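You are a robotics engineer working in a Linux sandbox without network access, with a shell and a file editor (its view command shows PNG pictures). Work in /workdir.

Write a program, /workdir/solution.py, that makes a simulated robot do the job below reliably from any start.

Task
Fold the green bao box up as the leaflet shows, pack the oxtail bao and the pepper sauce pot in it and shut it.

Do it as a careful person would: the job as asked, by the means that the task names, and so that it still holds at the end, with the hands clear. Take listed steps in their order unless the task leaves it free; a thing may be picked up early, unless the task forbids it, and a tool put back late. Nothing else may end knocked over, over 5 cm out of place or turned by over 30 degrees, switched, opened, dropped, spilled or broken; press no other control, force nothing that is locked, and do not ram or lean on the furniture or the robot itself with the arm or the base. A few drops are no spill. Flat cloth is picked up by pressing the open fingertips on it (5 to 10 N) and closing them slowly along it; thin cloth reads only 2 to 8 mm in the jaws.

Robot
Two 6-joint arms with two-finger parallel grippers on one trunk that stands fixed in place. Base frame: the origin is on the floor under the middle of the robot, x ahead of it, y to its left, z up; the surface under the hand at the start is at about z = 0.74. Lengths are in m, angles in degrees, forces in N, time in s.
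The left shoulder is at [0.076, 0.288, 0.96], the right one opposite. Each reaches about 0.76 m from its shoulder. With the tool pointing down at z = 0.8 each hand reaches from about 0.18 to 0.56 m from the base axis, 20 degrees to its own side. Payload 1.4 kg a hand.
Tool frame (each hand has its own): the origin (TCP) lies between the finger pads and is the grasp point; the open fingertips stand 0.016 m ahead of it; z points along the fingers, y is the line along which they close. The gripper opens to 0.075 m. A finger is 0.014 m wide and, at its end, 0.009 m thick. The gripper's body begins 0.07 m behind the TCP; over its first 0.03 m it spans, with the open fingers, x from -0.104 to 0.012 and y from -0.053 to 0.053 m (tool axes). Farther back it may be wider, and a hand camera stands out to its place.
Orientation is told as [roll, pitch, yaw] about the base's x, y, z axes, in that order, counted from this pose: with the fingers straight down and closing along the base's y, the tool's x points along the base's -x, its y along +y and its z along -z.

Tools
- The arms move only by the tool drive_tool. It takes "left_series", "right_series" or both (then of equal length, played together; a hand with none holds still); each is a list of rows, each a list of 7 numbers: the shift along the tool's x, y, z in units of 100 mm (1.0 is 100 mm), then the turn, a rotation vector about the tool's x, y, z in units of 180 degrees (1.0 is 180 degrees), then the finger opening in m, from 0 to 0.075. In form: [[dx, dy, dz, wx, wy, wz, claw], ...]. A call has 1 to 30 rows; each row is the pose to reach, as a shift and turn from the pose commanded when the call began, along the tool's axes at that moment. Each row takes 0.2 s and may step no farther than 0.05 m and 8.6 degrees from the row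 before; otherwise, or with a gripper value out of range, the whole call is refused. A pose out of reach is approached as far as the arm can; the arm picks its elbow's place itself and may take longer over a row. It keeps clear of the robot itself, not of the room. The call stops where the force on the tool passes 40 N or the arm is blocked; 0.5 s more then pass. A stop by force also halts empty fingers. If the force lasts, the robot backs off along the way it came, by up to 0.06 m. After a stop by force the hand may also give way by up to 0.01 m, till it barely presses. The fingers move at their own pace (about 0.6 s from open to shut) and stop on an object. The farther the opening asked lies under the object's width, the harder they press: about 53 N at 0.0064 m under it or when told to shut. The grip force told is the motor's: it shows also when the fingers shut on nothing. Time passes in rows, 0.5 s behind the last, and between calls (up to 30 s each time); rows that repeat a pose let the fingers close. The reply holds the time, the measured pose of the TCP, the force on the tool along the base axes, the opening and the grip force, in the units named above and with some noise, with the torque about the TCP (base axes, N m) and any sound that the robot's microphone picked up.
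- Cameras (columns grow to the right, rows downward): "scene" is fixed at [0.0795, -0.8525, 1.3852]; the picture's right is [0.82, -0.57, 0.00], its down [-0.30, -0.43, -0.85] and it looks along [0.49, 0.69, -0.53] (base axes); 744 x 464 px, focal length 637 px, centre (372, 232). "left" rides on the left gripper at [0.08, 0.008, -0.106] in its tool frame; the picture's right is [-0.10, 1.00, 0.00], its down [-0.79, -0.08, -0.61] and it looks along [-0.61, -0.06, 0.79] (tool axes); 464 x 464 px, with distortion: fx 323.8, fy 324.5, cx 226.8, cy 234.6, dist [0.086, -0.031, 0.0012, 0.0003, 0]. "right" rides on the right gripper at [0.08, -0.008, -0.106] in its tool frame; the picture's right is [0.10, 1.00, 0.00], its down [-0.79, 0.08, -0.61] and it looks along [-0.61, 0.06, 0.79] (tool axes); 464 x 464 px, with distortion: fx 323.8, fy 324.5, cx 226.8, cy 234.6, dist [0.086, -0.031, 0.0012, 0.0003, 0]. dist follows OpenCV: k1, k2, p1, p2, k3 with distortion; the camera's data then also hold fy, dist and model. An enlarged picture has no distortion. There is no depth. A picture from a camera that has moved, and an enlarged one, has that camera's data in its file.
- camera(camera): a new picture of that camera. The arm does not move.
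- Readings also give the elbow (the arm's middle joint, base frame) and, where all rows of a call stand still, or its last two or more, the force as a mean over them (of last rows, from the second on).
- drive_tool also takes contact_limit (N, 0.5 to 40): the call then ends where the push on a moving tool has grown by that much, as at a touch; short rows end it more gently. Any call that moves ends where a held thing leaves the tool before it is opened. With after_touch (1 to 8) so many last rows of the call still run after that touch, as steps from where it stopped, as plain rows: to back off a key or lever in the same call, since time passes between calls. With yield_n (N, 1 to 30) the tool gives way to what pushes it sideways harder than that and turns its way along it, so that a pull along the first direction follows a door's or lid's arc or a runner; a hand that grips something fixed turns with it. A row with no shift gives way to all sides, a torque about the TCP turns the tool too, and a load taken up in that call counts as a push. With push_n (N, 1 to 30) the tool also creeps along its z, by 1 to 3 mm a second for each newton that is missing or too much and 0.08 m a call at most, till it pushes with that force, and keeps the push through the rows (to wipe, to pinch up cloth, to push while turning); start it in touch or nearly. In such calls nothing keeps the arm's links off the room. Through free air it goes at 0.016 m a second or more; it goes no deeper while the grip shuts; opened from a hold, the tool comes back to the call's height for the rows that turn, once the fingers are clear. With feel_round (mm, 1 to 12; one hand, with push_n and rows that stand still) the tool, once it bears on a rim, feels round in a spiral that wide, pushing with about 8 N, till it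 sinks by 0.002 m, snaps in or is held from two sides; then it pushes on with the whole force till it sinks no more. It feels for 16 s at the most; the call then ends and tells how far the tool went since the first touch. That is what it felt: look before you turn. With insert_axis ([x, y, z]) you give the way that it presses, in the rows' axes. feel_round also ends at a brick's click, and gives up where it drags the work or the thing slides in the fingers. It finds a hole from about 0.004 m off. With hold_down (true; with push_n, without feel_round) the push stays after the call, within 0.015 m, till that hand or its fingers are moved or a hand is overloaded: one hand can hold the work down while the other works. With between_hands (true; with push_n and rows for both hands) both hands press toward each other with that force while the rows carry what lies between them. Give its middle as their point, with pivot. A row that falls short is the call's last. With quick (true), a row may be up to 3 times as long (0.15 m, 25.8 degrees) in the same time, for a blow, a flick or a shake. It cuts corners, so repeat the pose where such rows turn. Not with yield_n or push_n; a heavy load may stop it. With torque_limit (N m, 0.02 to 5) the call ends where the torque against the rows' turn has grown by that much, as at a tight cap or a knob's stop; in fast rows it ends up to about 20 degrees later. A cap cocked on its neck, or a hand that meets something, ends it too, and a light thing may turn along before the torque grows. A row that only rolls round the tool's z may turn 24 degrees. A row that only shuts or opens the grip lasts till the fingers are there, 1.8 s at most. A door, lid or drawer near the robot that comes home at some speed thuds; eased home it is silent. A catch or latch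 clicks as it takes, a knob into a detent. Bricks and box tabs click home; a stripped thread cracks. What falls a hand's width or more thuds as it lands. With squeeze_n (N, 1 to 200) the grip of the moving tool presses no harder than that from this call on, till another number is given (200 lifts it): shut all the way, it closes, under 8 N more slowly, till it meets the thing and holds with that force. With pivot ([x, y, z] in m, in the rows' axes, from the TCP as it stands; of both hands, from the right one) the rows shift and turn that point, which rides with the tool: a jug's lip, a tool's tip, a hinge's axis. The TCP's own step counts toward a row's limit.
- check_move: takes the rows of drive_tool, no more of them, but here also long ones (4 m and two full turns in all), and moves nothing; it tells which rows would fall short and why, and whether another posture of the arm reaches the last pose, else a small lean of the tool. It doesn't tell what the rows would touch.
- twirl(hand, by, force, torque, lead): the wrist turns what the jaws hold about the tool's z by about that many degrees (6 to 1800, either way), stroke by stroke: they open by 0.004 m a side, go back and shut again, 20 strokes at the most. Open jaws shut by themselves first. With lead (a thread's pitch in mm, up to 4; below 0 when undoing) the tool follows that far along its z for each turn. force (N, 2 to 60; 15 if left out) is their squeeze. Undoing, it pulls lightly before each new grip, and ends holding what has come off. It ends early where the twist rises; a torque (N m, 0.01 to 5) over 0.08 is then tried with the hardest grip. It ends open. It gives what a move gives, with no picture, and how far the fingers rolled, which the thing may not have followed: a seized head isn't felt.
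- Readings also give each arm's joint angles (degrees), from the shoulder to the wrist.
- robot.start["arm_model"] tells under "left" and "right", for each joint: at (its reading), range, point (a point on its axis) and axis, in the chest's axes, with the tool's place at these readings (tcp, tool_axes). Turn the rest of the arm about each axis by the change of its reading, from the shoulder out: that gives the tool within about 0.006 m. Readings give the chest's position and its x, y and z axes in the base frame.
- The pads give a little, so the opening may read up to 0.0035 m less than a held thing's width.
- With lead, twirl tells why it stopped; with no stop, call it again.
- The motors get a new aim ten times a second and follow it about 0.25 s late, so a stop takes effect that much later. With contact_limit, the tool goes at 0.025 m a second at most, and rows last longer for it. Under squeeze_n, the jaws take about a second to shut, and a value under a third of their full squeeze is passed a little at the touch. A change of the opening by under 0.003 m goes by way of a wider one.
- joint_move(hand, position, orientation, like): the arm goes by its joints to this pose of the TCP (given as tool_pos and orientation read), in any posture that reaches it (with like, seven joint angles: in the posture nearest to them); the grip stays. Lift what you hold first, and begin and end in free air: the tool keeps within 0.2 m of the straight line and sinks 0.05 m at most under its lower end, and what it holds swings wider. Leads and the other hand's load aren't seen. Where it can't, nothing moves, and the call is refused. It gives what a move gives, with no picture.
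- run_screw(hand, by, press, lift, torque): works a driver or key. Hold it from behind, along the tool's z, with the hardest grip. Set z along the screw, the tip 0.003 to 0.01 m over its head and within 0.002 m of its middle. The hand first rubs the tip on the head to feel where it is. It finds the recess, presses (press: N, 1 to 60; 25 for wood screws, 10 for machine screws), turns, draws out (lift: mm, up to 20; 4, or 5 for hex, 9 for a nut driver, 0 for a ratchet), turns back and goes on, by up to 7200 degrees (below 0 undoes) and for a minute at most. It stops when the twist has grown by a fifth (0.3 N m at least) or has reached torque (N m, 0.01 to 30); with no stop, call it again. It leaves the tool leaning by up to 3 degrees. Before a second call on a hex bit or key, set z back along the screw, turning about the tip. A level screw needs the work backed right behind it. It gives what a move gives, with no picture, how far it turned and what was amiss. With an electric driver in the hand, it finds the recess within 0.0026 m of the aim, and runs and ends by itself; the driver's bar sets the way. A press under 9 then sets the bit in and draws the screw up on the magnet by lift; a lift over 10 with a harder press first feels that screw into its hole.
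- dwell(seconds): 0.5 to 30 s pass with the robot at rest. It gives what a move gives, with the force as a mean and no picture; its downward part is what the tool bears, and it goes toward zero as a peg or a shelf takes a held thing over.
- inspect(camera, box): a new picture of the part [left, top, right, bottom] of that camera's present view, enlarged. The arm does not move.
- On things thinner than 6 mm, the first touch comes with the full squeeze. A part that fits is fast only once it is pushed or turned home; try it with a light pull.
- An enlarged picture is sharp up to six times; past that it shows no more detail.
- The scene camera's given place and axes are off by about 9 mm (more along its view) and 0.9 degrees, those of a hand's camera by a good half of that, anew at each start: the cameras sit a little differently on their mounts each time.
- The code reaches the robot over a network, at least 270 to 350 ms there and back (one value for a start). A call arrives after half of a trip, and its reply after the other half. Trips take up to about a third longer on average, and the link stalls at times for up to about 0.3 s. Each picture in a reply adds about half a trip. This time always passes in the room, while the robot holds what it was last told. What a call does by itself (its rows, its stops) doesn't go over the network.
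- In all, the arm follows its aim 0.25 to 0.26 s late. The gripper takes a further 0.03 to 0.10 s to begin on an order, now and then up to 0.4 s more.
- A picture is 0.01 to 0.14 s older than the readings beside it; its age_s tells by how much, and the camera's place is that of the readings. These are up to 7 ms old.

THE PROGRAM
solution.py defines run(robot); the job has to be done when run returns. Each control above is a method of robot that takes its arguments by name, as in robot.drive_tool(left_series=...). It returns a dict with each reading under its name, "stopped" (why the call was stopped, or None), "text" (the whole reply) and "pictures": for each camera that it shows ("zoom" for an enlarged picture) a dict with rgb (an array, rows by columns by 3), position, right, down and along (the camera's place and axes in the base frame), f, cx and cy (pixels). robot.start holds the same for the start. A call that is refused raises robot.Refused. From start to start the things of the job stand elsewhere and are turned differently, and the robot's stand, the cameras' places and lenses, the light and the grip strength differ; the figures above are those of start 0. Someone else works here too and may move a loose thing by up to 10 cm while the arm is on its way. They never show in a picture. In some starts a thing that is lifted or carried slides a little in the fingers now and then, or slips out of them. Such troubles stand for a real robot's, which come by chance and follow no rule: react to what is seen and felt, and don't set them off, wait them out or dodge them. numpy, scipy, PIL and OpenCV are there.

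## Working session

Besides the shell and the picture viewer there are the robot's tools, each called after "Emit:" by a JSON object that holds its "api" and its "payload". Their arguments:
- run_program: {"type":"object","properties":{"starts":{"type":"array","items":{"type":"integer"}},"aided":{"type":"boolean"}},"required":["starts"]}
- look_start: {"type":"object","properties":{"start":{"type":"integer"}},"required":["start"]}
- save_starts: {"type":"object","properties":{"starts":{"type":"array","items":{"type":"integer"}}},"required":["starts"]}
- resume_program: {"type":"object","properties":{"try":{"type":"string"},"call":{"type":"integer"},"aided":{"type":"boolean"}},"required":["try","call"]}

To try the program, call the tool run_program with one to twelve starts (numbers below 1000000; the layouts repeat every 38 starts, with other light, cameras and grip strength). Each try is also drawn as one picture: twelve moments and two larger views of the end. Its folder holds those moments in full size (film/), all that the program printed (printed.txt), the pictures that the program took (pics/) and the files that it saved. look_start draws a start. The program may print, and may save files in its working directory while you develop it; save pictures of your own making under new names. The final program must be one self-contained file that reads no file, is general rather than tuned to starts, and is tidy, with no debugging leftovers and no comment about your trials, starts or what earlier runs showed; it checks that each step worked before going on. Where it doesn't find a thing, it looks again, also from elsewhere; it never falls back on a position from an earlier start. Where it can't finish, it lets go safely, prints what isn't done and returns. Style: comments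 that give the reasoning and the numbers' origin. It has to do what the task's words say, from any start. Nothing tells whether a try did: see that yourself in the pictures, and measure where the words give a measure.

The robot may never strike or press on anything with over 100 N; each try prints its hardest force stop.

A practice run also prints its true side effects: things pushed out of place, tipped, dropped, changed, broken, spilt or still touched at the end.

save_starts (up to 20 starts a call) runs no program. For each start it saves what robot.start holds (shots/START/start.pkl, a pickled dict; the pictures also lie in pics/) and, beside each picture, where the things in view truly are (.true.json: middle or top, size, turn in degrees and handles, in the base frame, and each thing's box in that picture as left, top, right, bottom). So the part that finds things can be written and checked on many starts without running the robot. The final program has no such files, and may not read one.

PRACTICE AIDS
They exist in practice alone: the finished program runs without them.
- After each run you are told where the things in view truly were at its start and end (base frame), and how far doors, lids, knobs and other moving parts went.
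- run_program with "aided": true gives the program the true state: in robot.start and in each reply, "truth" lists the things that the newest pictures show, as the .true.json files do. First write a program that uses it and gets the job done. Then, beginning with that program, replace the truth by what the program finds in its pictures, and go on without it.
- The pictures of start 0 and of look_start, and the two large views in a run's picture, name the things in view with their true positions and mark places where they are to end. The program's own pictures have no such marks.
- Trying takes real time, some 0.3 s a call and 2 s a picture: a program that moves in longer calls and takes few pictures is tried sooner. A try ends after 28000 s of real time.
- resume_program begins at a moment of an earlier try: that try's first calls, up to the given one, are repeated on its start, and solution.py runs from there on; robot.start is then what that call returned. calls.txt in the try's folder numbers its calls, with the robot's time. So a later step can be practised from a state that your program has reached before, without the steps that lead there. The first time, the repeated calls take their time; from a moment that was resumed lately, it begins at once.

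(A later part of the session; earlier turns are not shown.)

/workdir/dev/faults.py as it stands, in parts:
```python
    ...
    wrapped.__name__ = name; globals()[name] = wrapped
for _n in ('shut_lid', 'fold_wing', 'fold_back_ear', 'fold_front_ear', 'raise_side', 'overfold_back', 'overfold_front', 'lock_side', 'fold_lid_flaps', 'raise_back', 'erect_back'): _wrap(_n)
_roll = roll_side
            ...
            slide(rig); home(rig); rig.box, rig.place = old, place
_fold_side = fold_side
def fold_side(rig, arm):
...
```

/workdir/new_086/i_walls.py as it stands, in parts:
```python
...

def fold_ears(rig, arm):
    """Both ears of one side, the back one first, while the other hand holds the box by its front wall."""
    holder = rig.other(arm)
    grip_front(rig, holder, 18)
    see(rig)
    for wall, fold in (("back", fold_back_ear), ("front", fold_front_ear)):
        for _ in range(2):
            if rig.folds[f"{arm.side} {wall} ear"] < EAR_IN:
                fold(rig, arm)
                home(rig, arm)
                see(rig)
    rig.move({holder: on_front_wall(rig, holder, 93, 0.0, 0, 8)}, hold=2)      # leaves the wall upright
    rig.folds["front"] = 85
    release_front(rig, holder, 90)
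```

Emit:
{"api": "run_program", "payload": {"starts": [42,79,80,81,82,83,85,86], "aided": true}}

```text
start 42: the program ran to its end; ended at 1489 s after 641 calls; force stops 0; side effects: none; picture: runs/086_start42/film.png
truly, at the start (base frame, m): green bao box middle [0.426, -0.018, 0.741], turned -96.0 degrees; oxtail bao middle [0.406, 0.343, 0.761], turned -74.0 degrees; green bao box inside top [0.43, -0.019, 0.742], turned -96.0 degrees; pepper sauce pot middle [0.55, -0.415, 0.756], turned -19.0 degrees; green bao box right wall top middle [0.408, -0.177, 0.741], turned to 0.0 degrees (shut 90.0, open 0.0); green bao box right front ear middle [0.326, -0.121, 0.741], turned to -0.0 degrees (shut 90.0, open 0.0); green bao box right outer wall middle [0.412, -0.142, 0.741], turned to -0.0 degrees (shut 90.0, open 0.0); green bao box right inner wall middle [0.404, -0.212, 0.741], turned to 0.0 degrees (shut 90.0, open 0.0); green bao box right back ear middle [0.5, -0.14, 0.741], turned to 0.0 degrees (shut 90.0, open 0.0); green bao box front wall middle [0.337, -0.008, 0.741], turned to 0.0 degrees (shut 90.0, open 0.0); green bao box back wall middle [0.515, -0.028, 0.741], turned to -0.0 degrees (shut 90.0, open 0.0); green bao box right lid wing middle [0.591, -0.145, 0.741], turned to 0.0 degrees (shut 90.0, open 0.0); green bao box left front ear middle [0.351, 0.104, 0.741], turned to -0.0 degrees (shut 90.0, open 0.0); green bao box lid middle [0.603, -0.038, 0.741], turned to -0.0 degrees (shut 90.0, open 0.0); green bao box left outer wall middle [0.44, 0.106, 0.741], turned to -0.0 degrees (shut 90.0, open 0.0); green bao box left back ear middle [0.526, 0.085, 0.741], turned to 0.0 degrees (shut 90.0, open 0.0)
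truly, at the end (base frame, m): green bao box middle [0.496, -0.007, 0.741], turned -91.0 degrees; oxtail bao middle [0.492, 0.03, 0.763], turned -78.0 degrees; pepper sauce pot middle [0.495, -0.056, 0.758], turned 18.0 degrees; green bao box right lid wing middle [0.489, -0.089, 0.817], turned to 89.7 degrees (shut 90.0, open 0.0); green bao box left lid wing middle [0.492, 0.076, 0.817], turned to 88.8 degrees (shut 90.0, open 0.0); green bao box right wall top middle [0.495, -0.096, 0.808], turned to 88.5 degrees (shut 90.0, open 0.0); green bao box left wall top middle [0.497, 0.082, 0.808], turned to 84.7 degrees (shut 90.0, open 0.0); green bao box right outer wall middle [0.495, -0.098, 0.775], turned to 89.6 degrees (shut 90.0, open 0.0); green bao box right inner wall middle [0.495, -0.093, 0.775], turned to 90.9 degrees (shut 90.0, open 0.0); green bao box left outer wall middle [0.497, 0.084, 0.775], turned to 89.6 degrees (shut 90.0, open 0.0); green bao box left inner wall middle [0.497, 0.079, 0.775], turned to 94.7 degrees (shut 90.0, open 0.0); green bao box tuck flap middle [0.428, -0.006, 0.867], turned to 32.2 degrees (shut 90.0, open 0.0); green bao box lid middle [0.505, -0.007, 0.838], turned to 56.2 degrees (shut 90.0, open 0.0); green bao box front wall middle [0.441, -0.006, 0.774], turned to 91.1 degrees (shut 90.0, open 0.0); leaflet middle [0.732, -0.371, 0.873], turned -96.0 degrees
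truly, parts that move: green bao box right wall top turns from 90 (shut) to 0 (open) degrees: 0 at the start, -0.7 to 102.2 on the way, 88.5 at the end; green bao box right front ear turns from 90 (shut) to 0 (open) degrees: -0 at the start, -11.2 to 164.6 on the way, 89.5 at the end; green bao box right outer wall turns from 90 (shut) to 0 (open) degrees: -0 at the start, -1.9 to 90.1 on the way, 89.6 at the end; green bao box right inner wall turns from 90 (shut) to 0 (open) degrees: 0 at the start, 0 to 107.3 on the way, 90.9 at the end; green bao box right back ear turns from 90 (shut) to 0 (open) degrees: 0 at the start, -13.7 to 163.2 on the way, 89.5 at the end; green bao box front wall turns from 90 (shut) to 0 (open) degrees: 0 at the start, 0 to 146.3 on the way, 91.1 at the end; green bao box back wall turns from 90 (shut) to 0 (open) degrees: -0 at the start, -0 to 147.2 on the way, 89.8 at the end; green bao box right lid wing turns from 90 (shut) to 0 (open) degrees: 0 at the start, -0.7 to 165.5 on the way, 89.7 at the end

start 79: the program ran to its end; ended at 1461 s after 662 calls; force stops 0; side effects: none; picture: runs/086_start79/film.png
truly, at the start (base frame, m): green bao box middle [0.442, 0.118, 0.741], turned -141.0 degrees; oxtail bao middle [0.327, 0.333, 0.761], turned 0.0 degrees; green bao box inside top [0.445, 0.115, 0.742], turned -141.0 degrees; pepper sauce pot middle [0.504, -0.382, 0.756], turned -145.0 degrees; green bao box front wall middle [0.386, 0.188, 0.741], turned to 0.0 degrees (shut 90.0, open 0.0); green bao box right front ear middle [0.299, 0.115, 0.741], turned to -0.0 degrees (shut 90.0, open 0.0); green bao box left front ear middle [0.475, 0.258, 0.741], turned to -0.0 degrees (shut 90.0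, open 0.0); green bao box right outer wall middle [0.345, 0.04, 0.741], turned to -0.0 degrees (shut 90.0, open 0.0); green bao box right wall top middle [0.318, 0.017, 0.741], turned to 0.0 degrees (shut 90.0, open 0.0); green bao box left outer wall middle [0.539, 0.196, 0.741], turned to -0.0 degrees (shut 90.0, open 0.0); green bao box right inner wall middle [0.29, -0.005, 0.741], turned to 0.0 degrees (shut 90.0, open 0.0); green bao box back wall middle [0.499, 0.048, 0.741], turned to -0.0 degrees (shut 90.0, open 0.0); green bao box left wall top middle [0.567, 0.219, 0.741], turned to 0.0 degrees (shut 90.0, open 0.0); green bao box right back ear middle [0.409, -0.021, 0.741], turned to 0.0 degrees (shut 90.0, open 0.0); green bao box left inner wall middle [0.594, 0.241, 0.741], turned to 0.0 degrees (shut 90.0, open 0.0); green bao box left back ear middle [0.586, 0.121, 0.741], turned to 0.0 degrees (shut 90.0, open 0.0)
truly, at the end (base frame, m): green bao box middle [0.418, 0.015, 0.741], turned -87.0 degrees; green bao box right wall top middle [0.422, -0.073, 0.808], turned to 87.9 degrees (shut 90.0, open 0.0); green bao box left wall top middle [0.413, 0.104, 0.808], turned to 87.4 degrees (shut 90.0, open 0.0); green bao box right outer wall middle [0.422, -0.076, 0.775], turned to 89.6 degrees (shut 90.0, open 0.0); green bao box right front ear middle [0.391, -0.075, 0.773], turned to 89.5 degrees (shut 90.0, open 0.0); green bao box right lid wing middle [0.423, -0.067, 0.781], turned to 89.2 degrees (shut 90.0, open 0.0); green bao box right inner wall middle [0.422, -0.07, 0.775], turned to 91.5 degrees (shut 90.0, open 0.0); green bao box left outer wall middle [0.413, 0.106, 0.775], turned to 89.6 degrees (shut 90.0, open 0.0); green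 bao box left lid wing middle [0.415, 0.097, 0.781], turned to 92.7 degrees (shut 90.0, open 0.0); green bao box left inner wall middle [0.413, 0.101, 0.775], turned to 92.0 degrees (shut 90.0, open 0.0); green bao box lid middle [0.418, 0.015, 0.806], turned to 91.7 degrees (shut 90.0, open 0.0); green bao box front wall middle [0.362, 0.013, 0.774], turned to 89.7 degrees (shut 90.0, open 0.0); green bao box tuck flap middle [0.364, 0.013, 0.773], turned to 87.8 degrees (shut 90.0, open 0.0); green bao box back wall middle [0.473, 0.018, 0.775], turned to 90.4 degrees (shut 90.0, open 0.0); leaflet middle [0.8, -0.198, 0.873], turned -87.0 degrees
truly, parts that move: green bao box front wall turns from 90 (shut) to 0 (open) degrees: 0 at the start, 0 to 144.8 on the way, 89.7 at the end; green bao box right front ear turns from 90 (shut) to 0 (open) degrees: -0 at the start, -8 to 167.1 on the way, 89.5 at the end; green bao box left front ear turns from 90 (shut) to 0 (open) degrees: -0 at the start, -8 to 163.1 on the way, 89.5 at the end; green bao box right outer wall turns from 90 (shut) to 0 (open) degrees: -0 at the start, -2.1 to 90.3 on the way, 89.6 at the end; green bao box right wall top turns from 90 (shut) to 0 (open) degrees: 0 at the start, -0.8 to 99.6 on the way, 87.9 at the end; green bao box left outer wall turns from 90 (shut) to 0 (open) degrees: -0 at the start, -0.8 to 90.4 on the way, 89.6 at the end; green bao box right inner wall turns from 90 (shut) to 0 (open) degrees: 0 at the start, -0.1 to 106.5 on the way, 91.5 at the end; green bao box back wall turns from 90 (shut) to 0 (open) degrees: -0 at the start, -0 to 148.1 on the way, 90.4 at the end

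start 80: the program ran to its end; ended at 1430 s after 654 calls; force stops 0; side effects: none; picture: runs/086_start80/film.png
truly, at the start (base frame, m): green bao box middle [0.426, -0.018, 0.741], turned -96.0 degrees; oxtail bao middle [0.406, 0.343, 0.761], turned -74.0 degrees; green bao box inside top [0.43, -0.019, 0.742], turned -96.0 degrees; pepper sauce pot middle [0.55, -0.415, 0.756], turned -19.0 degrees; green bao box right wall top middle [0.408, -0.177, 0.741], turned to 0.0 degrees (shut 90.0, open 0.0); green bao box right front ear middle [0.326, -0.121, 0.741], turned to -0.0 degrees (shut 90.0, open 0.0); green bao box right inner wall middle [0.404, -0.212, 0.741], turned to 0.0 degrees (shut 90.0, open 0.0); green bao box right outer wall middle [0.412, -0.142, 0.741], turned to -0.0 degrees (shut 90.0, open 0.0); green bao box right back ear middle [0.5, -0.14, 0.741], turned to 0.0 degrees (shut 90.0, open 0.0); green bao box front wall middle [0.337, -0.008, 0.741], turned to 0.0 degrees (shut 90.0, open 0.0); green bao box back wall middle [0.515, -0.028, 0.741], turned to -0.0 degrees (shut 90.0, open 0.0); green bao box right lid wing middle [0.591, -0.145, 0.741], turned to 0.0 degrees (shut 90.0, open 0.0); green bao box left front ear middle [0.351, 0.104, 0.741], turned to -0.0 degrees (shut 90.0, open 0.0); green bao box lid middle [0.603, -0.038, 0.741], turned to -0.0 degrees (shut 90.0, open 0.0); green bao box left outer wall middle [0.44, 0.106, 0.741], turned to -0.0 degrees (shut 90.0, open 0.0); green bao box left back ear middle [0.526, 0.085, 0.741], turned to 0.0 degrees (shut 90.0, open 0.0)
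truly, at the end (base frame, m): green bao box middle [0.472, -0.017, 0.741], turned -97.0 degrees; pepper sauce pot middle [0.462, -0.074, 0.758], turned -2.0 degrees; green bao box right lid wing middle [0.458, -0.099, 0.818], turned to 89.1 degrees (shut 90.0, open 0.0); green bao box right wall top middle [0.461, -0.105, 0.808], turned to 88.6 degrees (shut 90.0, open 0.0); green bao box right front ear middle [0.429, -0.101, 0.773], turned to 89.5 degrees (shut 90.0, open 0.0); green bao box right outer wall middle [0.46, -0.107, 0.775], turned to 89.6 degrees (shut 90.0, open 0.0); green bao box left lid wing middle [0.479, 0.065, 0.818], turned to 90.4 degrees (shut 90.0, open 0.0); green bao box right inner wall middle [0.461, -0.102, 0.775], turned to 90.8 degrees (shut 90.0, open 0.0); green bao box left wall top middle [0.483, 0.071, 0.808], turned to 85.0 degrees (shut 90.0, open 0.0); green bao box left front ear middle [0.451, 0.075, 0.773], turned to 89.5 degrees (shut 90.0, open 0.0); green bao box tuck flap middle [0.408, -0.009, 0.876], turned to 19.9 degrees (shut 90.0, open 0.0); green bao box left outer wall middle [0.483, 0.073, 0.775], turned to 89.6 degrees (shut 90.0, open 0.0); green bao box left inner wall middle [0.482, 0.068, 0.775], turned to 94.3 degrees (shut 90.0, open 0.0); green bao box lid middle [0.483, -0.019, 0.838], turned to 57.2 degrees (shut 90.0, open 0.0); green bao box front wall middle [0.415, -0.01, 0.774], turned to 88.7 degrees (shut 90.0, open 0.0); green bao box back wall middle [0.528, -0.024, 0.775], turned to 89.1 degrees (shut 90.0, open 0.0)
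truly, parts that move: green bao box right wall top turns from 90 (shut) to 0 (open) degrees: 0 at the start, -0.8 to 100.1 on the way, 88.6 at the end; green bao box right front ear turns from 90 (shut) to 0 (open) degrees: -0 at the start, -8.5 to 164.5 on the way, 89.5 at the end; green bao box right inner wall turns from 90 (shut) to 0 (open) degrees: 0 at the start, 0 to 107 on the way, 90.8 at the end; green bao box right outer wall turns from 90 (shut) to 0 (open) degrees: -0 at the start, -2.8 to 90.4 on the way, 89.6 at the end; green bao box right back ear turns from 90 (shut) to 0 (open) degrees: 0 at the start, -14.5 to 164 on the way, 89.5 at the end; green bao box front wall turns from 90 (shut) to 0 (open) degrees: 0 at the start, 0 to 145 on the way, 88.7 at the end; green bao box back wall turns from 90 (shut) to 0 (open) degrees: -0 at the start, -0 to 147.6 on the way, 89.1 at the end; green bao box right lid wing turns from 90 (shut) to 0 (open) degrees: 0 at the start, -1.2 to 164.4 on the way, 89.1 at the end

start 81: the program ran to its end; ended at 1501 s after 667 calls; force stops 0; side effects: none; picture: runs/086_start81/film.png
truly, at the start (base frame, m): green bao box middle [0.39, 0.144, 0.741], turned -82.0 degrees; oxtail bao middle [0.566, 0.375, 0.761], turned -70.0 degrees; green bao box inside top [0.394, 0.144, 0.742], turned -82.0 degrees; pepper sauce pot middle [0.378, -0.193, 0.756], turned -102.0 degrees; green bao box right front ear middle [0.319, 0.019, 0.741], turned to -0.0 degrees (shut 90.0, open 0.0); green bao box right wall top middle [0.413, -0.015, 0.741], turned to 0.0 degrees (shut 90.0, open 0.0); green bao box right outer wall middle [0.408, 0.021, 0.741], turned to -0.0 degrees (shut 90.0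, open 0.0); green bao box right inner wall middle [0.418, -0.05, 0.741], turned to 0.0 degrees (shut 90.0, open 0.0); green bao box front wall middle [0.302, 0.131, 0.741], turned to 0.0 degrees (shut 90.0, open 0.0); green bao box right back ear middle [0.493, 0.044, 0.741], turned to 0.0 degrees (shut 90.0, open 0.0); green bao box left front ear middle [0.287, 0.244, 0.741], turned to -0.0 degrees (shut 90.0, open 0.0); green bao box back wall middle [0.479, 0.157, 0.741], turned to -0.0 degrees (shut 90.0, open 0.0); green bao box left inner wall middle [0.362, 0.338, 0.741], turned to 0.0 degrees (shut 90.0, open 0.0); green bao box left outer wall middle [0.372, 0.267, 0.741], turned to -0.0 degrees (shut 90.0, open 0.0); green bao box left wall top middle [0.367, 0.303, 0.741], turned to 0.0 degrees (shut 90.0, open 0.0); green bao box right lid wing middle [0.582, 0.063, 0.741], turned to 0.0 degrees (shut 90.0, open 0.0)
truly, at the end (base frame, m): green bao box middle [0.406, 0.007, 0.741], turned -89.0 degrees; green bao box left wall top middle [0.405, 0.096, 0.808], turned to 85.0 degrees (shut 90.0, open 0.0); green bao box right wall top middle [0.408, -0.082, 0.808], turned to 87.7 degrees (shut 90.0, open 0.0); green bao box left outer wall middle [0.405, 0.098, 0.775], turned to 89.6 degrees (shut 90.0, open 0.0); green bao box left lid wing middle [0.407, 0.09, 0.781], turned to 89.4 degrees (shut 90.0, open 0.0); green bao box left inner wall middle [0.405, 0.093, 0.775], turned to 94.4 degrees (shut 90.0, open 0.0); green bao box right outer wall middle [0.408, -0.084, 0.775], turned to 89.6 degrees (shut 90.0, open 0.0); green bao box right lid wing middle [0.41, -0.074, 0.781], turned to 93.4 degrees (shut 90.0, open 0.0); green bao box right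 inner wall middle [0.408, -0.079, 0.775], turned to 91.7 degrees (shut 90.0, open 0.0); green bao box lid middle [0.408, 0.007, 0.806], turned to 93.0 degrees (shut 90.0, open 0.0); green bao box front wall middle [0.35, 0.006, 0.774], turned to 90.4 degrees (shut 90.0, open 0.0); green bao box tuck flap middle [0.353, 0.006, 0.773], turned to 86.5 degrees (shut 90.0, open 0.0); green bao box back wall middle [0.463, 0.008, 0.775], turned to 89.2 degrees (shut 90.0, open 0.0); leaflet middle [0.797, -0.219, 0.873], turned -90.0 degrees
truly, parts that move: green bao box right front ear turns from 90 (shut) to 0 (open) degrees: -0 at the start, -9.1 to 166.5 on the way, 89.5 at the end; green bao box right wall top turns from 90 (shut) to 0 (open) degrees: 0 at the start, -0.8 to 99.3 on the way, 87.7 at the end; green bao box right outer wall turns from 90 (shut) to 0 (open) degrees: -0 at the start, -1.7 to 89.8 on the way, 89.6 at the end; green bao box right inner wall turns from 90 (shut) to 0 (open) degrees: 0 at the start, -0.2 to 107.4 on the way, 91.7 at the end; green bao box front wall turns from 90 (shut) to 0 (open) degrees: 0 at the start, 0 to 145.3 on the way, 90.4 at the end; green bao box right back ear turns from 90 (shut) to 0 (open) degrees: 0 at the start, -16.6 to 163.8 on the way, 89.5 at the end; green bao box left front ear turns from 90 (shut) to 0 (open) degrees: -0 at the start, -9 to 163 on the way, 89.5 at the end; green bao box back wall turns from 90 (shut) to 0 (open) degrees: -0 at the start, -0 to 148.2 on the way, 89.2 at the end

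start 82: the program ran to its end; ended at 1327 s after 584 calls; force stops 0; side effects: none; picture: runs/086_start82/film.png
truly, at the start (base frame, m): green bao box middle [0.362, 0.111, 0.741], turned -110.0 degrees; oxtail bao middle [0.299, 0.465, 0.761], turned 6.0 degrees; green bao box inside top [0.366, 0.11, 0.742], turned -110.0 degrees; pepper sauce pot middle [0.505, -0.122, 0.756], turned 105.0 degrees; green bao box left front ear middle [0.318, 0.247, 0.741], turned to -0.0 degrees (shut 90.0, open 0.0); green bao box left outer wall middle [0.404, 0.228, 0.741], turned to -0.0 degrees (shut 90.0, open 0.0); green bao box left wall top middle [0.416, 0.262, 0.741], turned to 0.0 degrees (shut 90.0, open 0.0); green bao box front wall middle [0.278, 0.141, 0.741], turned to 0.0 degrees (shut 90.0, open 0.0); green bao box left inner wall middle [0.428, 0.295, 0.741], turned to 0.0 degrees (shut 90.0, open 0.0); green bao box left back ear middle [0.483, 0.188, 0.741], turned to 0.0 degrees (shut 90.0, open 0.0); square allspice jar middle [0.545, -0.67, 0.79], turned -82.0 degrees; green bao box right front ear middle [0.241, 0.034, 0.741], turned to -0.0 degrees (shut 90.0, open 0.0); green bao box back wall middle [0.446, 0.08, 0.741], turned to -0.0 degrees (shut 90.0, open 0.0); green bao box right outer wall middle [0.32, -0.006, 0.741], turned to -0.0 degrees (shut 90.0, open 0.0); green bao box left lid wing middle [0.566, 0.152, 0.741], turned to 0.0 degrees (shut 90.0, open 0.0); leaflet middle [0.728, -0.268, 0.873], turned -100.0 degrees
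truly, at the end (base frame, m): green bao box middle [0.418, -0.01, 0.741], turned -93.0 degrees; green bao box right wall top middle [0.413, -0.098, 0.808], turned to 88.0 degrees (shut 90.0, open 0.0); green bao box left wall top middle [0.423, 0.079, 0.808], turned to 88.8 degrees (shut 90.0, open 0.0); green bao box right outer wall middle [0.413, -0.1, 0.775], turned to 89.6 degrees (shut 90.0, open 0.0); green bao box left outer wall middle [0.423, 0.081, 0.775], turned to 89.6 degrees (shut 90.0, open 0.0); green bao box right lid wing middle [0.418, -0.093, 0.781], turned to 89.2 degrees (shut 90.0, open 0.0); green bao box right front ear middle [0.382, -0.096, 0.773], turned to 89.5 degrees (shut 90.0, open 0.0); green bao box left lid wing middle [0.427, 0.073, 0.781], turned to 89.2 degrees (shut 90.0, open 0.0); green bao box right inner wall middle [0.413, -0.095, 0.775], turned to 91.3 degrees (shut 90.0, open 0.0); green bao box left inner wall middle [0.422, 0.076, 0.775], turned to 90.6 degrees (shut 90.0, open 0.0); green bao box right back ear middle [0.446, -0.1, 0.774], turned to 89.5 degrees (shut 90.0, open 0.0); green bao box lid middle [0.422, -0.01, 0.806], turned to 95.0 degrees (shut 90.0, open 0.0); green bao box front wall middle [0.362, -0.006, 0.774], turned to 89.7 degrees (shut 90.0, open 0.0); green bao box tuck flap middle [0.366, -0.007, 0.773], turned to 84.3 degrees (shut 90.0, open 0.0); green bao box back wall middle [0.475, -0.013, 0.775], turned to 87.2 degrees (shut 90.0, open 0.0); leaflet middle [0.728, -0.268, 0.873], turned -100.0 degrees
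truly, parts that move: green bao box left front ear turns from 90 (shut) to 0 (open) degrees: -0 at the start, -7.6 to 163.1 on the way, 89.5 at the end; green bao box left outer wall turns from 90 (shut) to 0 (open) degrees: -0 at the start, -0.7 to 90.1 on the way, 89.6 at the end; green bao box left wall top turns from 90 (shut) to 0 (open) degrees: 0 at the start, -0.5 to 96.8 on the way, 88.8 at the end; green bao box front wall turns from 90 (shut) to 0 (open) degrees: 0 at the start, 0 to 144.6 on the way, 89.7 at the end; green bao box left inner wall turns from 90 (shut) to 0 (open) degrees: 0 at the start, 0 to 107 on the way, 90.6 at the end; green bao box left back ear turns from 90 (shut) to 0 (open) degrees: 0 at the start, -15.3 to 163 on the way, 89.5 at the end; green bao box right front ear turns from 90 (shut) to 0 (open) degrees: -0 at the start, -7.6 to 163.8 on the way, 89.5 at the end; green bao box back wall turns from 90 (shut) to 0 (open) degrees: -0 at the start, -0 to 148 on the way, 87.2 at the end

start 83: the program ran to its end; ended at 1278 s after 546 calls; force stops 0; side effects: none; picture: runs/086_start83/film.png
truly, at the start (base frame, m): green bao box middle [0.461, 0.032, 0.741], turned -50.0 degrees; oxtail bao middle [0.371, 0.298, 0.761], turned -170.0 degrees; green bao box inside top [0.464, 0.034, 0.742], turned -50.0 degrees; pepper sauce pot middle [0.402, -0.215, 0.756], turned -87.0 degrees; green bao box left wall top middle [0.357, 0.154, 0.741], turned to 0.0 degrees (shut 90.0, open 0.0); green bao box left inner wall middle [0.335, 0.181, 0.741], turned to 0.0 degrees (shut 90.0, open 0.0); green bao box left front ear middle [0.321, 0.061, 0.741], turned to -0.0 degrees (shut 90.0, open 0.0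); green bao box left outer wall middle [0.381, 0.127, 0.741], turned to -0.0 degrees (shut 90.0, open 0.0); green bao box left back ear middle [0.455, 0.175, 0.741], turned to 0.0 degrees (shut 90.0, open 0.0); green bao box front wall middle [0.393, -0.026, 0.741], turned to 0.0 degrees (shut 90.0, open 0.0); green bao box back wall middle [0.529, 0.09, 0.741], turned to -0.0 degrees (shut 90.0, open 0.0); green bao box left lid wing middle [0.528, 0.229, 0.741], turned to 0.0 degrees (shut 90.0, open 0.0); green bao box lid middle [0.597, 0.147, 0.741], turned to -0.0 degrees (shut 90.0, open 0.0); green bao box right front ear middle [0.467, -0.112, 0.741], turned to -0.0 degrees (shut 90.0, open 0.0); green bao box right outer wall middle [0.542, -0.063, 0.741], turned to -0.0 degrees (shut 90.0, open 0.0); green bao box right back ear middle [0.601, 0.002, 0.741], turned to 0.0 degrees (shut 90.0, open 0.0)
truly, at the end (base frame, m): green bao box middle [0.419, -0.014, 0.741], turned -94.0 degrees; green bao box right wall top middle [0.413, -0.102, 0.808], turned to 88.2 degrees (shut 90.0, open 0.0); green bao box left wall top middle [0.425, 0.075, 0.808], turned to 85.4 degrees (shut 90.0, open 0.0); green bao box right outer wall middle [0.413, -0.105, 0.775], turned to 89.6 degrees (shut 90.0, open 0.0); green bao box right lid wing middle [0.416, -0.097, 0.781], turned to 89.2 degrees (shut 90.0, open 0.0); green bao box right inner wall middle [0.413, -0.099, 0.775], turned to 91.1 degrees (shut 90.0, open 0.0); green bao box right front ear middle [0.382, -0.1, 0.773], turned to 89.5 degrees (shut 90.0, open 0.0); green bao box left front ear middle [0.393, 0.077, 0.773], turned to 89.5 degrees (shut 90.0, open 0.0); green bao box left outer wall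 middle [0.425, 0.077, 0.775], turned to 89.6 degrees (shut 90.0, open 0.0); green bao box left lid wing middle [0.427, 0.068, 0.781], turned to 90.0 degrees (shut 90.0, open 0.0); green bao box left inner wall middle [0.424, 0.072, 0.775], turned to 93.9 degrees (shut 90.0, open 0.0); green bao box lid middle [0.421, -0.014, 0.806], turned to 93.4 degrees (shut 90.0, open 0.0); green bao box tuck flap middle [0.366, -0.01, 0.773], turned to 86.0 degrees (shut 90.0, open 0.0); green bao box front wall middle [0.363, -0.01, 0.774], turned to 89.4 degrees (shut 90.0, open 0.0); green bao box back wall middle [0.475, -0.017, 0.775], turned to 88.8 degrees (shut 90.0, open 0.0); leaflet middle [0.754, -0.265, 0.873], turned -96.0 degrees
truly, parts that move: green bao box left wall top turns from 90 (shut) to 0 (open) degrees: 0 at the start, -0.5 to 88.2 on the way, 85.4 at the end; green bao box left inner wall turns from 90 (shut) to 0 (open) degrees: 0 at the start, 0 to 137.7 on the way, 93.9 at the end; green bao box left front ear turns from 90 (shut) to 0 (open) degrees: -0 at the start, -7.2 to 164.3 on the way, 89.5 at the end; green bao box left outer wall turns from 90 (shut) to 0 (open) degrees: -0 at the start, -0.6 to 90.4 on the way, 89.6 at the end; green bao box left back ear turns from 90 (shut) to 0 (open) degrees: 0 at the start, -14.1 to 164 on the way, 89.5 at the end; green bao box front wall turns from 90 (shut) to 0 (open) degrees: 0 at the start, 0 to 144.4 on the way, 89.4 at the end; green bao box back wall turns from 90 (shut) to 0 (open) degrees: -0 at the start, -0 to 147.4 on the way, 88.8 at the end; green bao box left lid wing turns from 90 (shut) to 0 (open) degrees: 0 at the start, -37.8 to 166.8 on the way, 90 at the end

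start 85: the program ran to its end; ended at 396 s after 175 calls; force stops 0; side effects: none; picture: runs/086_start85/film.png
truly, at the start (base frame, m): green bao box middle [0.392, 0.109, 0.741], turned -101.0 degrees; oxtail bao middle [0.52, 0.366, 0.761], turned -9.0 degrees; green bao box inside top [0.396, 0.109, 0.742], turned -101.0 degrees; pepper sauce pot middle [0.51, -0.288, 0.756], turned -129.0 degrees; green bao box left inner wall middle [0.431, 0.301, 0.741], turned to 0.0 degrees (shut 90.0, open 0.0); green bao box left wall top middle [0.424, 0.266, 0.741], turned to 0.0 degrees (shut 90.0, open 0.0); green bao box left front ear middle [0.328, 0.238, 0.741], turned to -0.0 degrees (shut 90.0, open 0.0); green bao box left outer wall middle [0.417, 0.231, 0.741], turned to -0.0 degrees (shut 90.0, open 0.0); square curry jar middle [0.505, -0.72, 0.79], turned -98.0 degrees; green bao box right inner wall middle [0.353, -0.082, 0.741], turned to 0.0 degrees (shut 90.0, open 0.0); square allspice jar middle [0.595, -0.67, 0.79], turned -82.0 degrees
truly, at the end (base frame, m): green bao box middle [0.362, 0.006, 0.741], turned -82.0 degrees; oxtail bao middle [0.418, 0.487, 0.761], turned -25.0 degrees; green bao box inside top [0.366, 0.006, 0.742], turned -82.0 degrees; pepper sauce pot middle [0.366, -0.416, 0.756], turned -128.0 degrees; green bao box left inner wall middle [0.336, 0.2, 0.741], turned to 0.1 degrees (shut 90.0, open 0.0); green bao box right inner wall middle [0.389, -0.188, 0.741], turned to 0.1 degrees (shut 90.0, open 0.0); green bao box left wall top middle [0.34, 0.165, 0.741], turned to -0.1 degrees (shut 90.0, open 0.0); green bao box left back ear middle [0.434, 0.13, 0.741], turned to 0.0 degrees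 (shut 90.0, open 0.0); green bao box right wall top middle [0.384, -0.153, 0.741], turned to -0.1 degrees (shut 90.0, open 0.0); green bao box left outer wall middle [0.345, 0.129, 0.741], turned to -0.0 degrees (shut 90.0, open 0.0); green bao box right outer wall middle [0.379, -0.117, 0.741], turned to -0.0 degrees (shut 90.0, open 0.0); green bao box left lid wing middle [0.525, 0.137, 0.741], turned to 0.1 degrees (shut 90.0, open 0.0); green bao box right front ear middle [0.291, -0.118, 0.741], turned to 0.1 degrees (shut 90.0, open 0.0); green bao box right back ear middle [0.465, -0.094, 0.741], turned to 0.0 degrees (shut 90.0, open 0.0); green bao box left front ear middle [0.26, 0.106, 0.741], turned to 0.1 degrees (shut 90.0, open 0.0); green bao box back wall middle [0.451, 0.018, 0.741], turned to -0.0 degrees (shut 90.0, open 0.0)
truly, parts that move: green bao box left inner wall turns from 90 (shut) to 0 (open) degrees: 0 at the start, 0 to 0.3 on the way, 0.1 at the end; green bao box left wall top turns from 90 (shut) to 0 (open) degrees: 0 at the start, -0.3 to 0 on the way, -0.1 at the end; green bao box left front ear turns from 90 (shut) to 0 (open) degrees: -0 at the start, -0 to 0.1 on the way, 0.1 at the end; green bao box left outer wall turns from 90 (shut) to 0 (open) degrees: -0 at the start, -0 to -0 on the way, -0 at the end; green bao box right inner wall turns from 90 (shut) to 0 (open) degrees: 0 at the start, -0.1 to 0.1 on the way, 0.1 at the end; green bao box front wall turns from 90 (shut) to 0 (open) degrees: 0 at the start, 0 to 0.1 on the way, 0.1 at the end; green bao box right front ear turns from 90 (shut) to 0 (open) degrees: -0 at the start, -0 to 0.1 on the way, 0.1 at the end; green bao box left back ear turns from 90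 (shut) to 0 (open) degrees: 0 at the start, 0 to 0 on the way, 0 at the end

start 86: the program ran to its end; ended at 1210 s after 547 calls; force stops 0; side effects: none; picture: runs/086_start86/film.png
truly, at the start (base frame, m): green bao box middle [0.436, -0.034, 0.741], turned -78.0 degrees; oxtail bao middle [0.483, 0.356, 0.761], turned -5.0 degrees; green bao box inside top [0.44, -0.033, 0.742], turned -78.0 degrees; pepper sauce pot middle [0.341, -0.236, 0.756], turned -117.0 degrees; green bao box right front ear middle [0.374, -0.163, 0.741], turned to -0.0 degrees (shut 90.0, open 0.0); green bao box front wall middle [0.349, -0.052, 0.741], turned to 0.0 degrees (shut 90.0, open 0.0); green bao box left front ear middle [0.327, 0.059, 0.741], turned to -0.0 degrees (shut 90.0, open 0.0); green bao box left inner wall middle [0.395, 0.157, 0.741], turned to 0.0 degrees (shut 90.0, open 0.0); green bao box left wall top middle [0.403, 0.123, 0.741], turned to 0.0 degrees (shut 90.0, open 0.0); green bao box left outer wall middle [0.41, 0.088, 0.741], turned to -0.0 degrees (shut 90.0, open 0.0); green bao box right outer wall middle [0.462, -0.156, 0.741], turned to -0.0 degrees (shut 90.0, open 0.0); green bao box right wall top middle [0.469, -0.191, 0.741], turned to 0.0 degrees (shut 90.0, open 0.0); green bao box right inner wall middle [0.477, -0.225, 0.741], turned to 0.0 degrees (shut 90.0, open 0.0); green bao box left back ear middle [0.498, 0.095, 0.741], turned to 0.0 degrees (shut 90.0, open 0.0); green bao box right back ear middle [0.545, -0.127, 0.741], turned to 0.0 degrees (shut 90.0, open 0.0); green bao box back wall middle [0.524, -0.015, 0.741], turned to -0.0 degrees (shut 90.0, open 0.0)
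truly, at the end (base frame, m): green bao box middle [0.406, -0.007, 0.741], turned -89.0 degrees; green bao box right wall top middle [0.408, -0.096, 0.808], turned to 87.8 degrees (shut 90.0, open 0.0); green bao box left wall top middle [0.404, 0.082, 0.808], turned to 86.5 degrees (shut 90.0, open 0.0); green bao box right outer wall middle [0.408, -0.098, 0.775], turned to 89.6 degrees (shut 90.0, open 0.0); green bao box right lid wing middle [0.409, -0.089, 0.781], turned to 89.7 degrees (shut 90.0, open 0.0); green bao box right front ear middle [0.377, -0.096, 0.773], turned to 89.5 degrees (shut 90.0, open 0.0); green bao box left outer wall middle [0.404, 0.084, 0.775], turned to 89.6 degrees (shut 90.0, open 0.0); green bao box right inner wall middle [0.408, -0.093, 0.775], turned to 91.5 degrees (shut 90.0, open 0.0); green bao box left lid wing middle [0.405, 0.076, 0.781], turned to 89.2 degrees (shut 90.0, open 0.0); green bao box left inner wall middle [0.404, 0.079, 0.775], turned to 92.9 degrees (shut 90.0, open 0.0); green bao box lid middle [0.406, -0.007, 0.806], turned to 91.8 degrees (shut 90.0, open 0.0); green bao box front wall middle [0.35, -0.008, 0.774], turned to 90.0 degrees (shut 90.0, open 0.0); green bao box tuck flap middle [0.352, -0.008, 0.773], turned to 87.8 degrees (shut 90.0, open 0.0); green bao box back wall middle [0.462, -0.006, 0.775], turned to 90.4 degrees (shut 90.0, open 0.0); leaflet middle [0.804, -0.36, 0.873], turned -94.0 degrees
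truly, parts that move: green bao box right front ear turns from 90 (shut) to 0 (open) degrees: -0 at the start, -7.8 to 166.7 on the way, 89.5 at the end; green bao box front wall turns from 90 (shut) to 0 (open) degrees: 0 at the start, 0 to 144.7 on the way, 90 at the end; green bao box left front ear turns from 90 (shut) to 0 (open) degrees: -0 at the start, -7.8 to 165.9 on the way, 89.5 at the end; green bao box left inner wall turns from 90 (shut) to 0 (open) degrees: 0 at the start, 0 to 131.9 on the way, 92.9 at the end; green bao box left wall top turns from 90 (shut) to 0 (open) degrees: 0 at the start, -0.6 to 88.4 on the way, 86.5 at the end; green bao box left outer wall turns from 90 (shut) to 0 (open) degrees: -0 at the start, -0.6 to 90.4 on the way, 89.6 at the end; green bao box right outer wall turns from 90 (shut) to 0 (open) degrees: -0 at the start, -2.3 to 89.9 on the way, 89.6 at the end; green bao box right wall top turns from 90 (shut) to 0 (open) degrees: 0 at the start, -0.8 to 92.3 on the way, 87.8 at the end
```

```bash
cd /workdir; for R in runs/086_*; do echo "## ${R#runs/}: $(grep -E '^#[0-9]+ [a-z_]+ .*t=' $R/sum.txt | awk '{s=$2; if ($3 !~ /^t=/) s=s substr($3,1,1); printf "%s ", s}' | sed 's/overfold_/of_/g; s/raise_back/rb/g; s/fold_ears/E/g; s/fold_side/S/g; s/fold_lid_flaps/W/g')"; grep -E "FAULT|RETREAT|FAILED|CRASH|DONE" $R/sum.txt | cut -c1-110 | tr '\n' ';'; echo; done; cut -c1-200 runs/086_start85/sum.txt
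```

```text
## 086_start42: drag rb rb of_back drag of_front of_front Er drag Er El Sl slide Sl Sr slide Wl Wr shut_lid shut_lid shut_lid shut_lid 
#0 FAULTS abort:fold_back_ear:2 abort:lock_side:4 outside;#71   RETREAT Stopped('the item is no longer there');#238 FAULT abort:fold_back_ear:2;#241   RETREAT Stopped('provoked');#364 FAULT abort:lock_side:4;#368   RETREAT Stopped('provoked');#569 FAULT outside;#641 FAILED Failure('the lid does not stay shut') t=1487 real=3310;#641   RETREAT Failure('the lid does not stay shut');
## 086_start79: drag drag drag drag rb rb of_back drag of_front drag of_front of_front Er El Sl Sr slide Wl Wl Wl Wr shut_lid 
#0 FAULTS abort:overfold_front:2 drop:pot:95 abort:fold_lid_flaps:3;#219 FAULT abort:overfold_front:2;#222   RETREAT Stopped('provoked');#434   RETREAT Stopped('the item is no longer there');#485 FAULT drop:pot:95;#487   RETREAT Stopped('provoked');#507   RETREAT Stopped('a pose was out of reach');#528   RETREAT Stopped('a pose was out of reach');#579 FAULT abort:fold_lid_flaps:3;#583   RETREAT Stopped('provoked');#662 DONE t=1459 real=3181 cpu=253;
## 086_start80: drag rb rb of_back drag of_front of_front Er El Sl Sl Sr slide Wl Wr shut_lid shut_lid shut_lid shut_lid 
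#0 FAULTS lean:left abort:shut_lid:8;#81   RETREAT Stopped('the item is no longer there');#307 FAULT lean:left;#471   RETREAT Stopped('stopped in row 4 (left hand): the held thing left the tool; the commanded pose is now ;#584 FAULT abort:shut_lid:8;#593   RETREAT Stopped('provoked');#654 FAILED Failure('the lid does not stay shut') t=1428 real=3207;#654   RETREAT Failure('the lid does not stay shut');
## 086_start81: drag rb rb rb rb drag rb rb of_back drag of_front of_front Er drag Er El Sl Sr slide Wl Wr Wr shut_lid 
#0 FAULTS abort:raise_back:2 abort:fold_front_ear:2 drop:pot:200;#55   RETREAT Stopped('stopped in row 2 (left hand): the held thing left the tool; the commanded pose is now t;#164 FAULT abort:raise_back:2;#167   RETREAT Stopped('provoked');#194   RETREAT Stopped('the fingers missed the card');#205   RETREAT Stopped('the fingers missed the card');#225   RETREAT Stopped('the fingers missed the card');#316 FAULT abort:fold_front_ear:2;#319   RETREAT Stopped('provoked');#520   RETREAT Stopped('the item is no longer there');#545 FAULT drop:pot:200;#547   RETREAT Stopped('provoked');#667 DONE t=1500 real=3252 cpu=261;
## 086_start82: drag drag rb rb of_back drag drag of_front of_front Er El Sl Sr slide Sr slide Wl Wl Wr shut_lid 
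#0 FAULTS crush:right abort:fold_wing:2;#69   RETREAT Stopped('the item is no longer there');#392 FAULT crush:right;#394   RETREAT Stopped('provoked');#519 FAULT abort:fold_wing:2;#522   RETREAT Stopped('provoked');#584 DONE t=1325 real=2891 cpu=228;
## 086_start83: drag rb rb of_back drag drag of_front of_front Er El Sl Sl Sr slide Wl Wr shut_lid shut_lid 
#0 FAULTS crush:left abort:shut_lid:6;#322 FAULT crush:left;#324   RETREAT Stopped('provoked');#514 FAULT abort:shut_lid:6;#521   RETREAT Stopped('provoked');#546 DONE t=1276 real=2805 cpu=205;
## 086_start85: drag drag drag drag drag drag drag drag 
#0 FAULTS abort:overfold_back:4 abort:erect_back:1 drop:bao:100;#175 FAILED Failure('the box could not be moved to where the hands reach it') t=394 real=665;#175   RETREAT Failure('the box could not be moved to where the hands reach it');
## 086_start86: drag rb rb of_back drag of_front of_front Er El Sl drag Sl Sr slide Wl Wr shut_lid 
#0 FAULTS abort:raise_side:2 drop:bao:31 drop:pot:46;#290 FAULT abort:raise_side:2;#293   RETREAT Stopped('provoked');#418 FAULT drop:bao:31;#420   RETREAT Stopped('provoked');#440   RETREAT Stopped('the item is no longer there');#465 FAULT drop:pot:46;#467   RETREAT Stopped('provoked');#547 DONE t=1208 real=2611 cpu=194;
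#0 FAULTS abort:overfold_back:4 abort:erect_back:1 drop:bao:100
#0 STAGE get ready
#44    calib med 1.943 over 6: 4 max 19.354 prior 2.276
#44 survey 19 (386,118,-9.1) true (392,109,-11.0) scene fix [0.034, 1.6]
#45   item bao (261,-36,132.0) 0.331 true (505,379,-7.1)
#53   item bao (510,380,164.0) 0.501 true (505,379,-7.1)
#56   item bao (508,380,160.0) 0.501 true (505,379,-7.1)
#90   see (383,115,-9.0) rbe=-2 q87 | err 3.7 0.6
#90 drag  t=156 real=231
#101   see (355,119,3.1)  q83 | err 5.1 0.5
#101 drag  t=188 real=288
#111   see (367,26,12.6)  q88 | err 0.2 0.5
#111 drag  t=214 real=334
#122   see (363,16,11.3)  q86 | err 0.1 0.4
#122 drag  t=244 real=391
#133   see (361,14,10.5)  q87 | err 0.4 0.7
#133 drag  t=274 real=443
#144   see (359,12,10.2)  q82 | err 0.3 0.4
#144 drag  t=306 real=509
#153   see (364,13,11.4)  q85 | err 0.4 0.5
#153 drag  t=332 real=548
#164   see (357,13,9.6)  q87 | err 0.4 0.3
#164 drag  t=364 real=605
#175   see (359,13,10.2)  q86 | err 0.3 0.3 6s
#175 FAILED Failure('the box could not be moved to where the hands reach it') t=394 real=665
#175   RETREAT Failure('the box could not be moved to where the hands reach it')
```

```bash
cd /workdir && cat > lg.sh <<'E'
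#!/bin/bash
# lg.sh run_start from to
awk -v a=$2 -v b=$3 '{ if (match($0,/^#[0-9]+/)) n=substr($0,2,RLENGTH-1)+0; if (n>=a && n<=b) print }' /workdir/runs/$1/log.txt | grep -v "fit_camera\| check \|calib" | sed -E 's/, /,/g; s/:[0-9]+ / /' | cut -c1-${W:-170}
E
chmod +x lg.sh; ./lg.sh 086_start85 100 165
```

```text
#102 _m L [20,202,10] F [0,-1,0] w0.0 R [-27,-210,11] F [0,0,1] w0.0 
#103 _m L [20,201,-2] F [-1,0,9] w0.0 R [-29,-212,-3] F [-1,1,9] w0.0 
#104 _m L [11,168,-1] F [1,5,9] w0.0 R [-8,-234,-6] F [-2,7,6] w0.0  box(370,19,10.2)
#105 _m L [11,169,-1] F [0,2,8] w0.0 R [-4,-242,-6] F [-2,5,5] w0.0 
#106 _m L [12,169,-1] F [-1,4,7] w0.0 R [1,-249,-6] F [-8,4,7] w0.0 
#107 _m L [14,168,101] F [0,1,-2] w0.0 R [0,-249,101] F [0,-1,-2] w0.0 
#108 _m L [65,186,169] F [-1,0,0] w74.6 R [-27,-245,170] F [1,1,-1] w74.9 
==   see (367,26,12.6)  q88 | err 0.2 0.5
== drag  t=214 real=334
#112 _m L [22,204,12] F [1,0,1] w0.0 R [-23,-206,10] F [1,0,0] w0.0 
#113 _m L [21,207,-2] F [0,0,10] w0.0 R [-27,-206,-4] F [0,0,6] w0.0 
#114 _m L [22,200,-1] F [1,4,5] w0.0 R [-10,-219,-4] F [-3,1,5] w0.0  box(379,9,12.4)
#115 _m L [23,204,-1] F [0,-1,8] w0.0 R [-20,-212,-4] F [3,-1,5] w0.0  box(375,9,11.4)
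#116 _m L [20,201,-1] F [0,2,7] w0.0 R [8,-216,-3] F [-2,0,1] w0.0  box(379,9,12.1)
#117 _m L [23,205,-1] F [-1,0,6] w0.0 R [-18,-214,-4] F [4,0,7] w0.0  box(366,8,8.9)
#118 _m L [21,203,100] F [0,0,-2] w0.0 R [-17,-214,101] F [0,-1,-2] w0.0 
#119 _m L [64,195,169] F [0,0,-1] w74.9 R [-18,-237,172] F [-1,1,-1] w75.1 
==   see (363,16,11.3)  q86 | err 0.1 0.4
== drag  t=244 real=391
#123 _m L [25,206,13] F [1,-1,0] w0.0 R [-25,-205,11] F [0,0,0] w0.1 
#124 _m L [22,207,-1] F [1,0,8] w0.0 R [-26,-205,-4] F [0,0,6] w0.1 
#125 _m L [22,205,-1] F [-2,1,8] w0.0 R [3,-212,-4] F [-4,0,4] w0.1  box(374,8,10.8)
#126 _m L [21,205,-1] F [-2,2,6] w0.0 R [-9,-209,-4] F [4,0,7] w0.1  box(371,8,9.8)
#127 _m L [22,205,-1] F [-1,1,7] w0.0 R [18,-213,-4] F [-3,1,2] w0.1  box(375,8,11.1)
#128 _m L [23,205,-1] F [0,1,5] w0.0 R [-9,-211,-4] F [5,-1,9] w0.1  box(364,7,8.3)
#129 _m L [19,203,100] F [0,0,-2] w0.0 R [-7,-211,101] F [-1,-1,-1] w0.1 
#130 _m L [64,197,169] F [-1,0,-1] w74.8 R [-11,-235,171] F [-1,1,0] w75.1 
==   see (361,14,10.5)  q87 | err 0.4 0.7
== drag  t=274 real=443
#134 _m L [21,205,11] F [0,-1,0] w0.2 R [-24,-205,13] F [0,0,1] w0.0 
#135 _m L [20,205,-1] F [0,0,8] w0.2 R [-27,-208,-4] F [-2,0,8] w0.0 
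#136 _m L [22,205,-1] F [-1,2,5] w0.2 R [6,-211,-4] F [-3,0,4] w0.0  box(373,7,10.5)
#137 _m L [21,205,-1] F [-2,1,5] w0.2 R [-4,-211,-4] F [4,-1,6] w0.0  box(369,6,9.5)
#138 _m L [21,206,-1] F [-1,1,8] w0.2 R [21,-211,-4] F [-3,0,4] w0.0  box(374,7,10.4)
#139 _m L [21,203,-1] F [1,0,6] w0.2 R [-2,-212,-4] F [6,0,8] w0.0  box(363,5,7.9)
#140 _m L [21,203,101] F [1,0,-1] w0.2 R [-4,-211,100] F [0,0,-2] w0.0 
#141 _m L [65,200,171] F [-1,0,-1] w74.6 R [-8,-234,170] F [-1,0,0] w75.1 
==   see (359,12,10.2)  q82 | err 0.3 0.4
== drag  t=306 real=509
#145 _m L [24,205,12] F [1,1,0] w0.0 R [-28,-205,9] F [-1,1,0] w0.1 
#146 _m L [23,205,-1] F [3,0,9] w0.0 R [-27,-206,-4] F [-1,0,7] w0.1 
#147 _m L [24,207,-1] F [-1,-1,7] w0.0 R [17,-209,-4] F [-3,2,2] w0.1  box(371,6,10.1)
#148 _m L [22,205,-1] F [0,1,7] w0.0 R [4,-207,-4] F [5,0,7] w0.1  box(367,5,8.8)
#149 _m L [22,204,101] F [0,0,-3] w0.0 R [4,-206,100] F [3,0,0] w0.1 
#150 _m L [64,197,171] F [0,0,0] w74.7 R [-16,-235,171] F [1,0,0] w74.7 
==   see (364,13,11.4)  q85 | err 0.4 0.5
== drag  t=332 real=548
#154 _m L [22,204,9] F [1,-1,-2] w0.0 R [-26,-206,10] F [-4,0,0] w0.0 
#155 _m L [22,206,-1] F [0,-1,8] w0.0 R [-26,-206,-4] F [1,0,8] w0.0 
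#156 _m L [23,206,-1] F [-2,-1,6] w0.0 R [10,-208,-4] F [-3,0,3] w0.0  box(373,7,10.8)
#157 _m L [23,206,-1] F [0,0,6] w0.0 R [-3,-208,-4] F [4,1,9] w0.0  box(368,6,9.5)
#158 _m L [22,206,-1] F [-2,0,7] w0.0 R [25,-210,-4] F [-4,-1,1] w0.0  box(372,7,10.4)
#159 _m L [22,206,-1] F [0,-1,5] w0.0 R [-3,-210,-4] F [4,1,7] w0.0  box(360,6,7.3)
#160 _m L [22,205,101] F [0,0,-2] w0.0 R [-2,-209,100] F [-2,0,-2] w0.0 
#161 _m L [67,200,171] F [0,0,1] w75.0 R [-3,-235,172] F [1,0,-1] w75.2 
==   see (357,13,9.6)  q87 | err 0.4 0.3
== drag  t=364 real=605
#165 _m L [23,205,12] F [-1,1,1] w0.0 R [-25,-205,13] F [-1,-1,1] w0.0 
```

```bash
cd /workdir && for R in runs/086_*; do echo "## $R"; grep -E "^(== )? *item|no longer|^ +(oxtail|pepper)|pick_up" $R/log.txt | awk '/pick_up/{ if (match($0,/\[[^]]*\]/)) {z=substr($0,RSTART,RLENGTH); sub(/.* /,"",z); sub(/\]/,"",z)}; n=$1; next} /item (bao|sauce)/{ s=$0; sub(/.*item /,"",s); sub(/sauce /,"",s); split(s,w," "); gsub(/[()]/,"",w[2]); gsub(/[()]/,"",w[5]); split(w[2],a,","); split(w[5],b,","); e=sqrt((a[1]-b[1])^2+(a[2]-b[2])^2); if (z!="") printf "%s z%s %.2f e%.0f; ", w[1], z, w[3], e; z=""; next} /no longer/{printf "**GONE%s** ", n}'; echo; done
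```

```text
## runs/086_start42
**GONE** 
## runs/086_start79
**GONE** 
## runs/086_start80
**GONE** 
## runs/086_start81
**GONE** 
## runs/086_start82
**GONE** 
## runs/086_start83

## runs/086_start85

## runs/086_start86
**GONE** 
```

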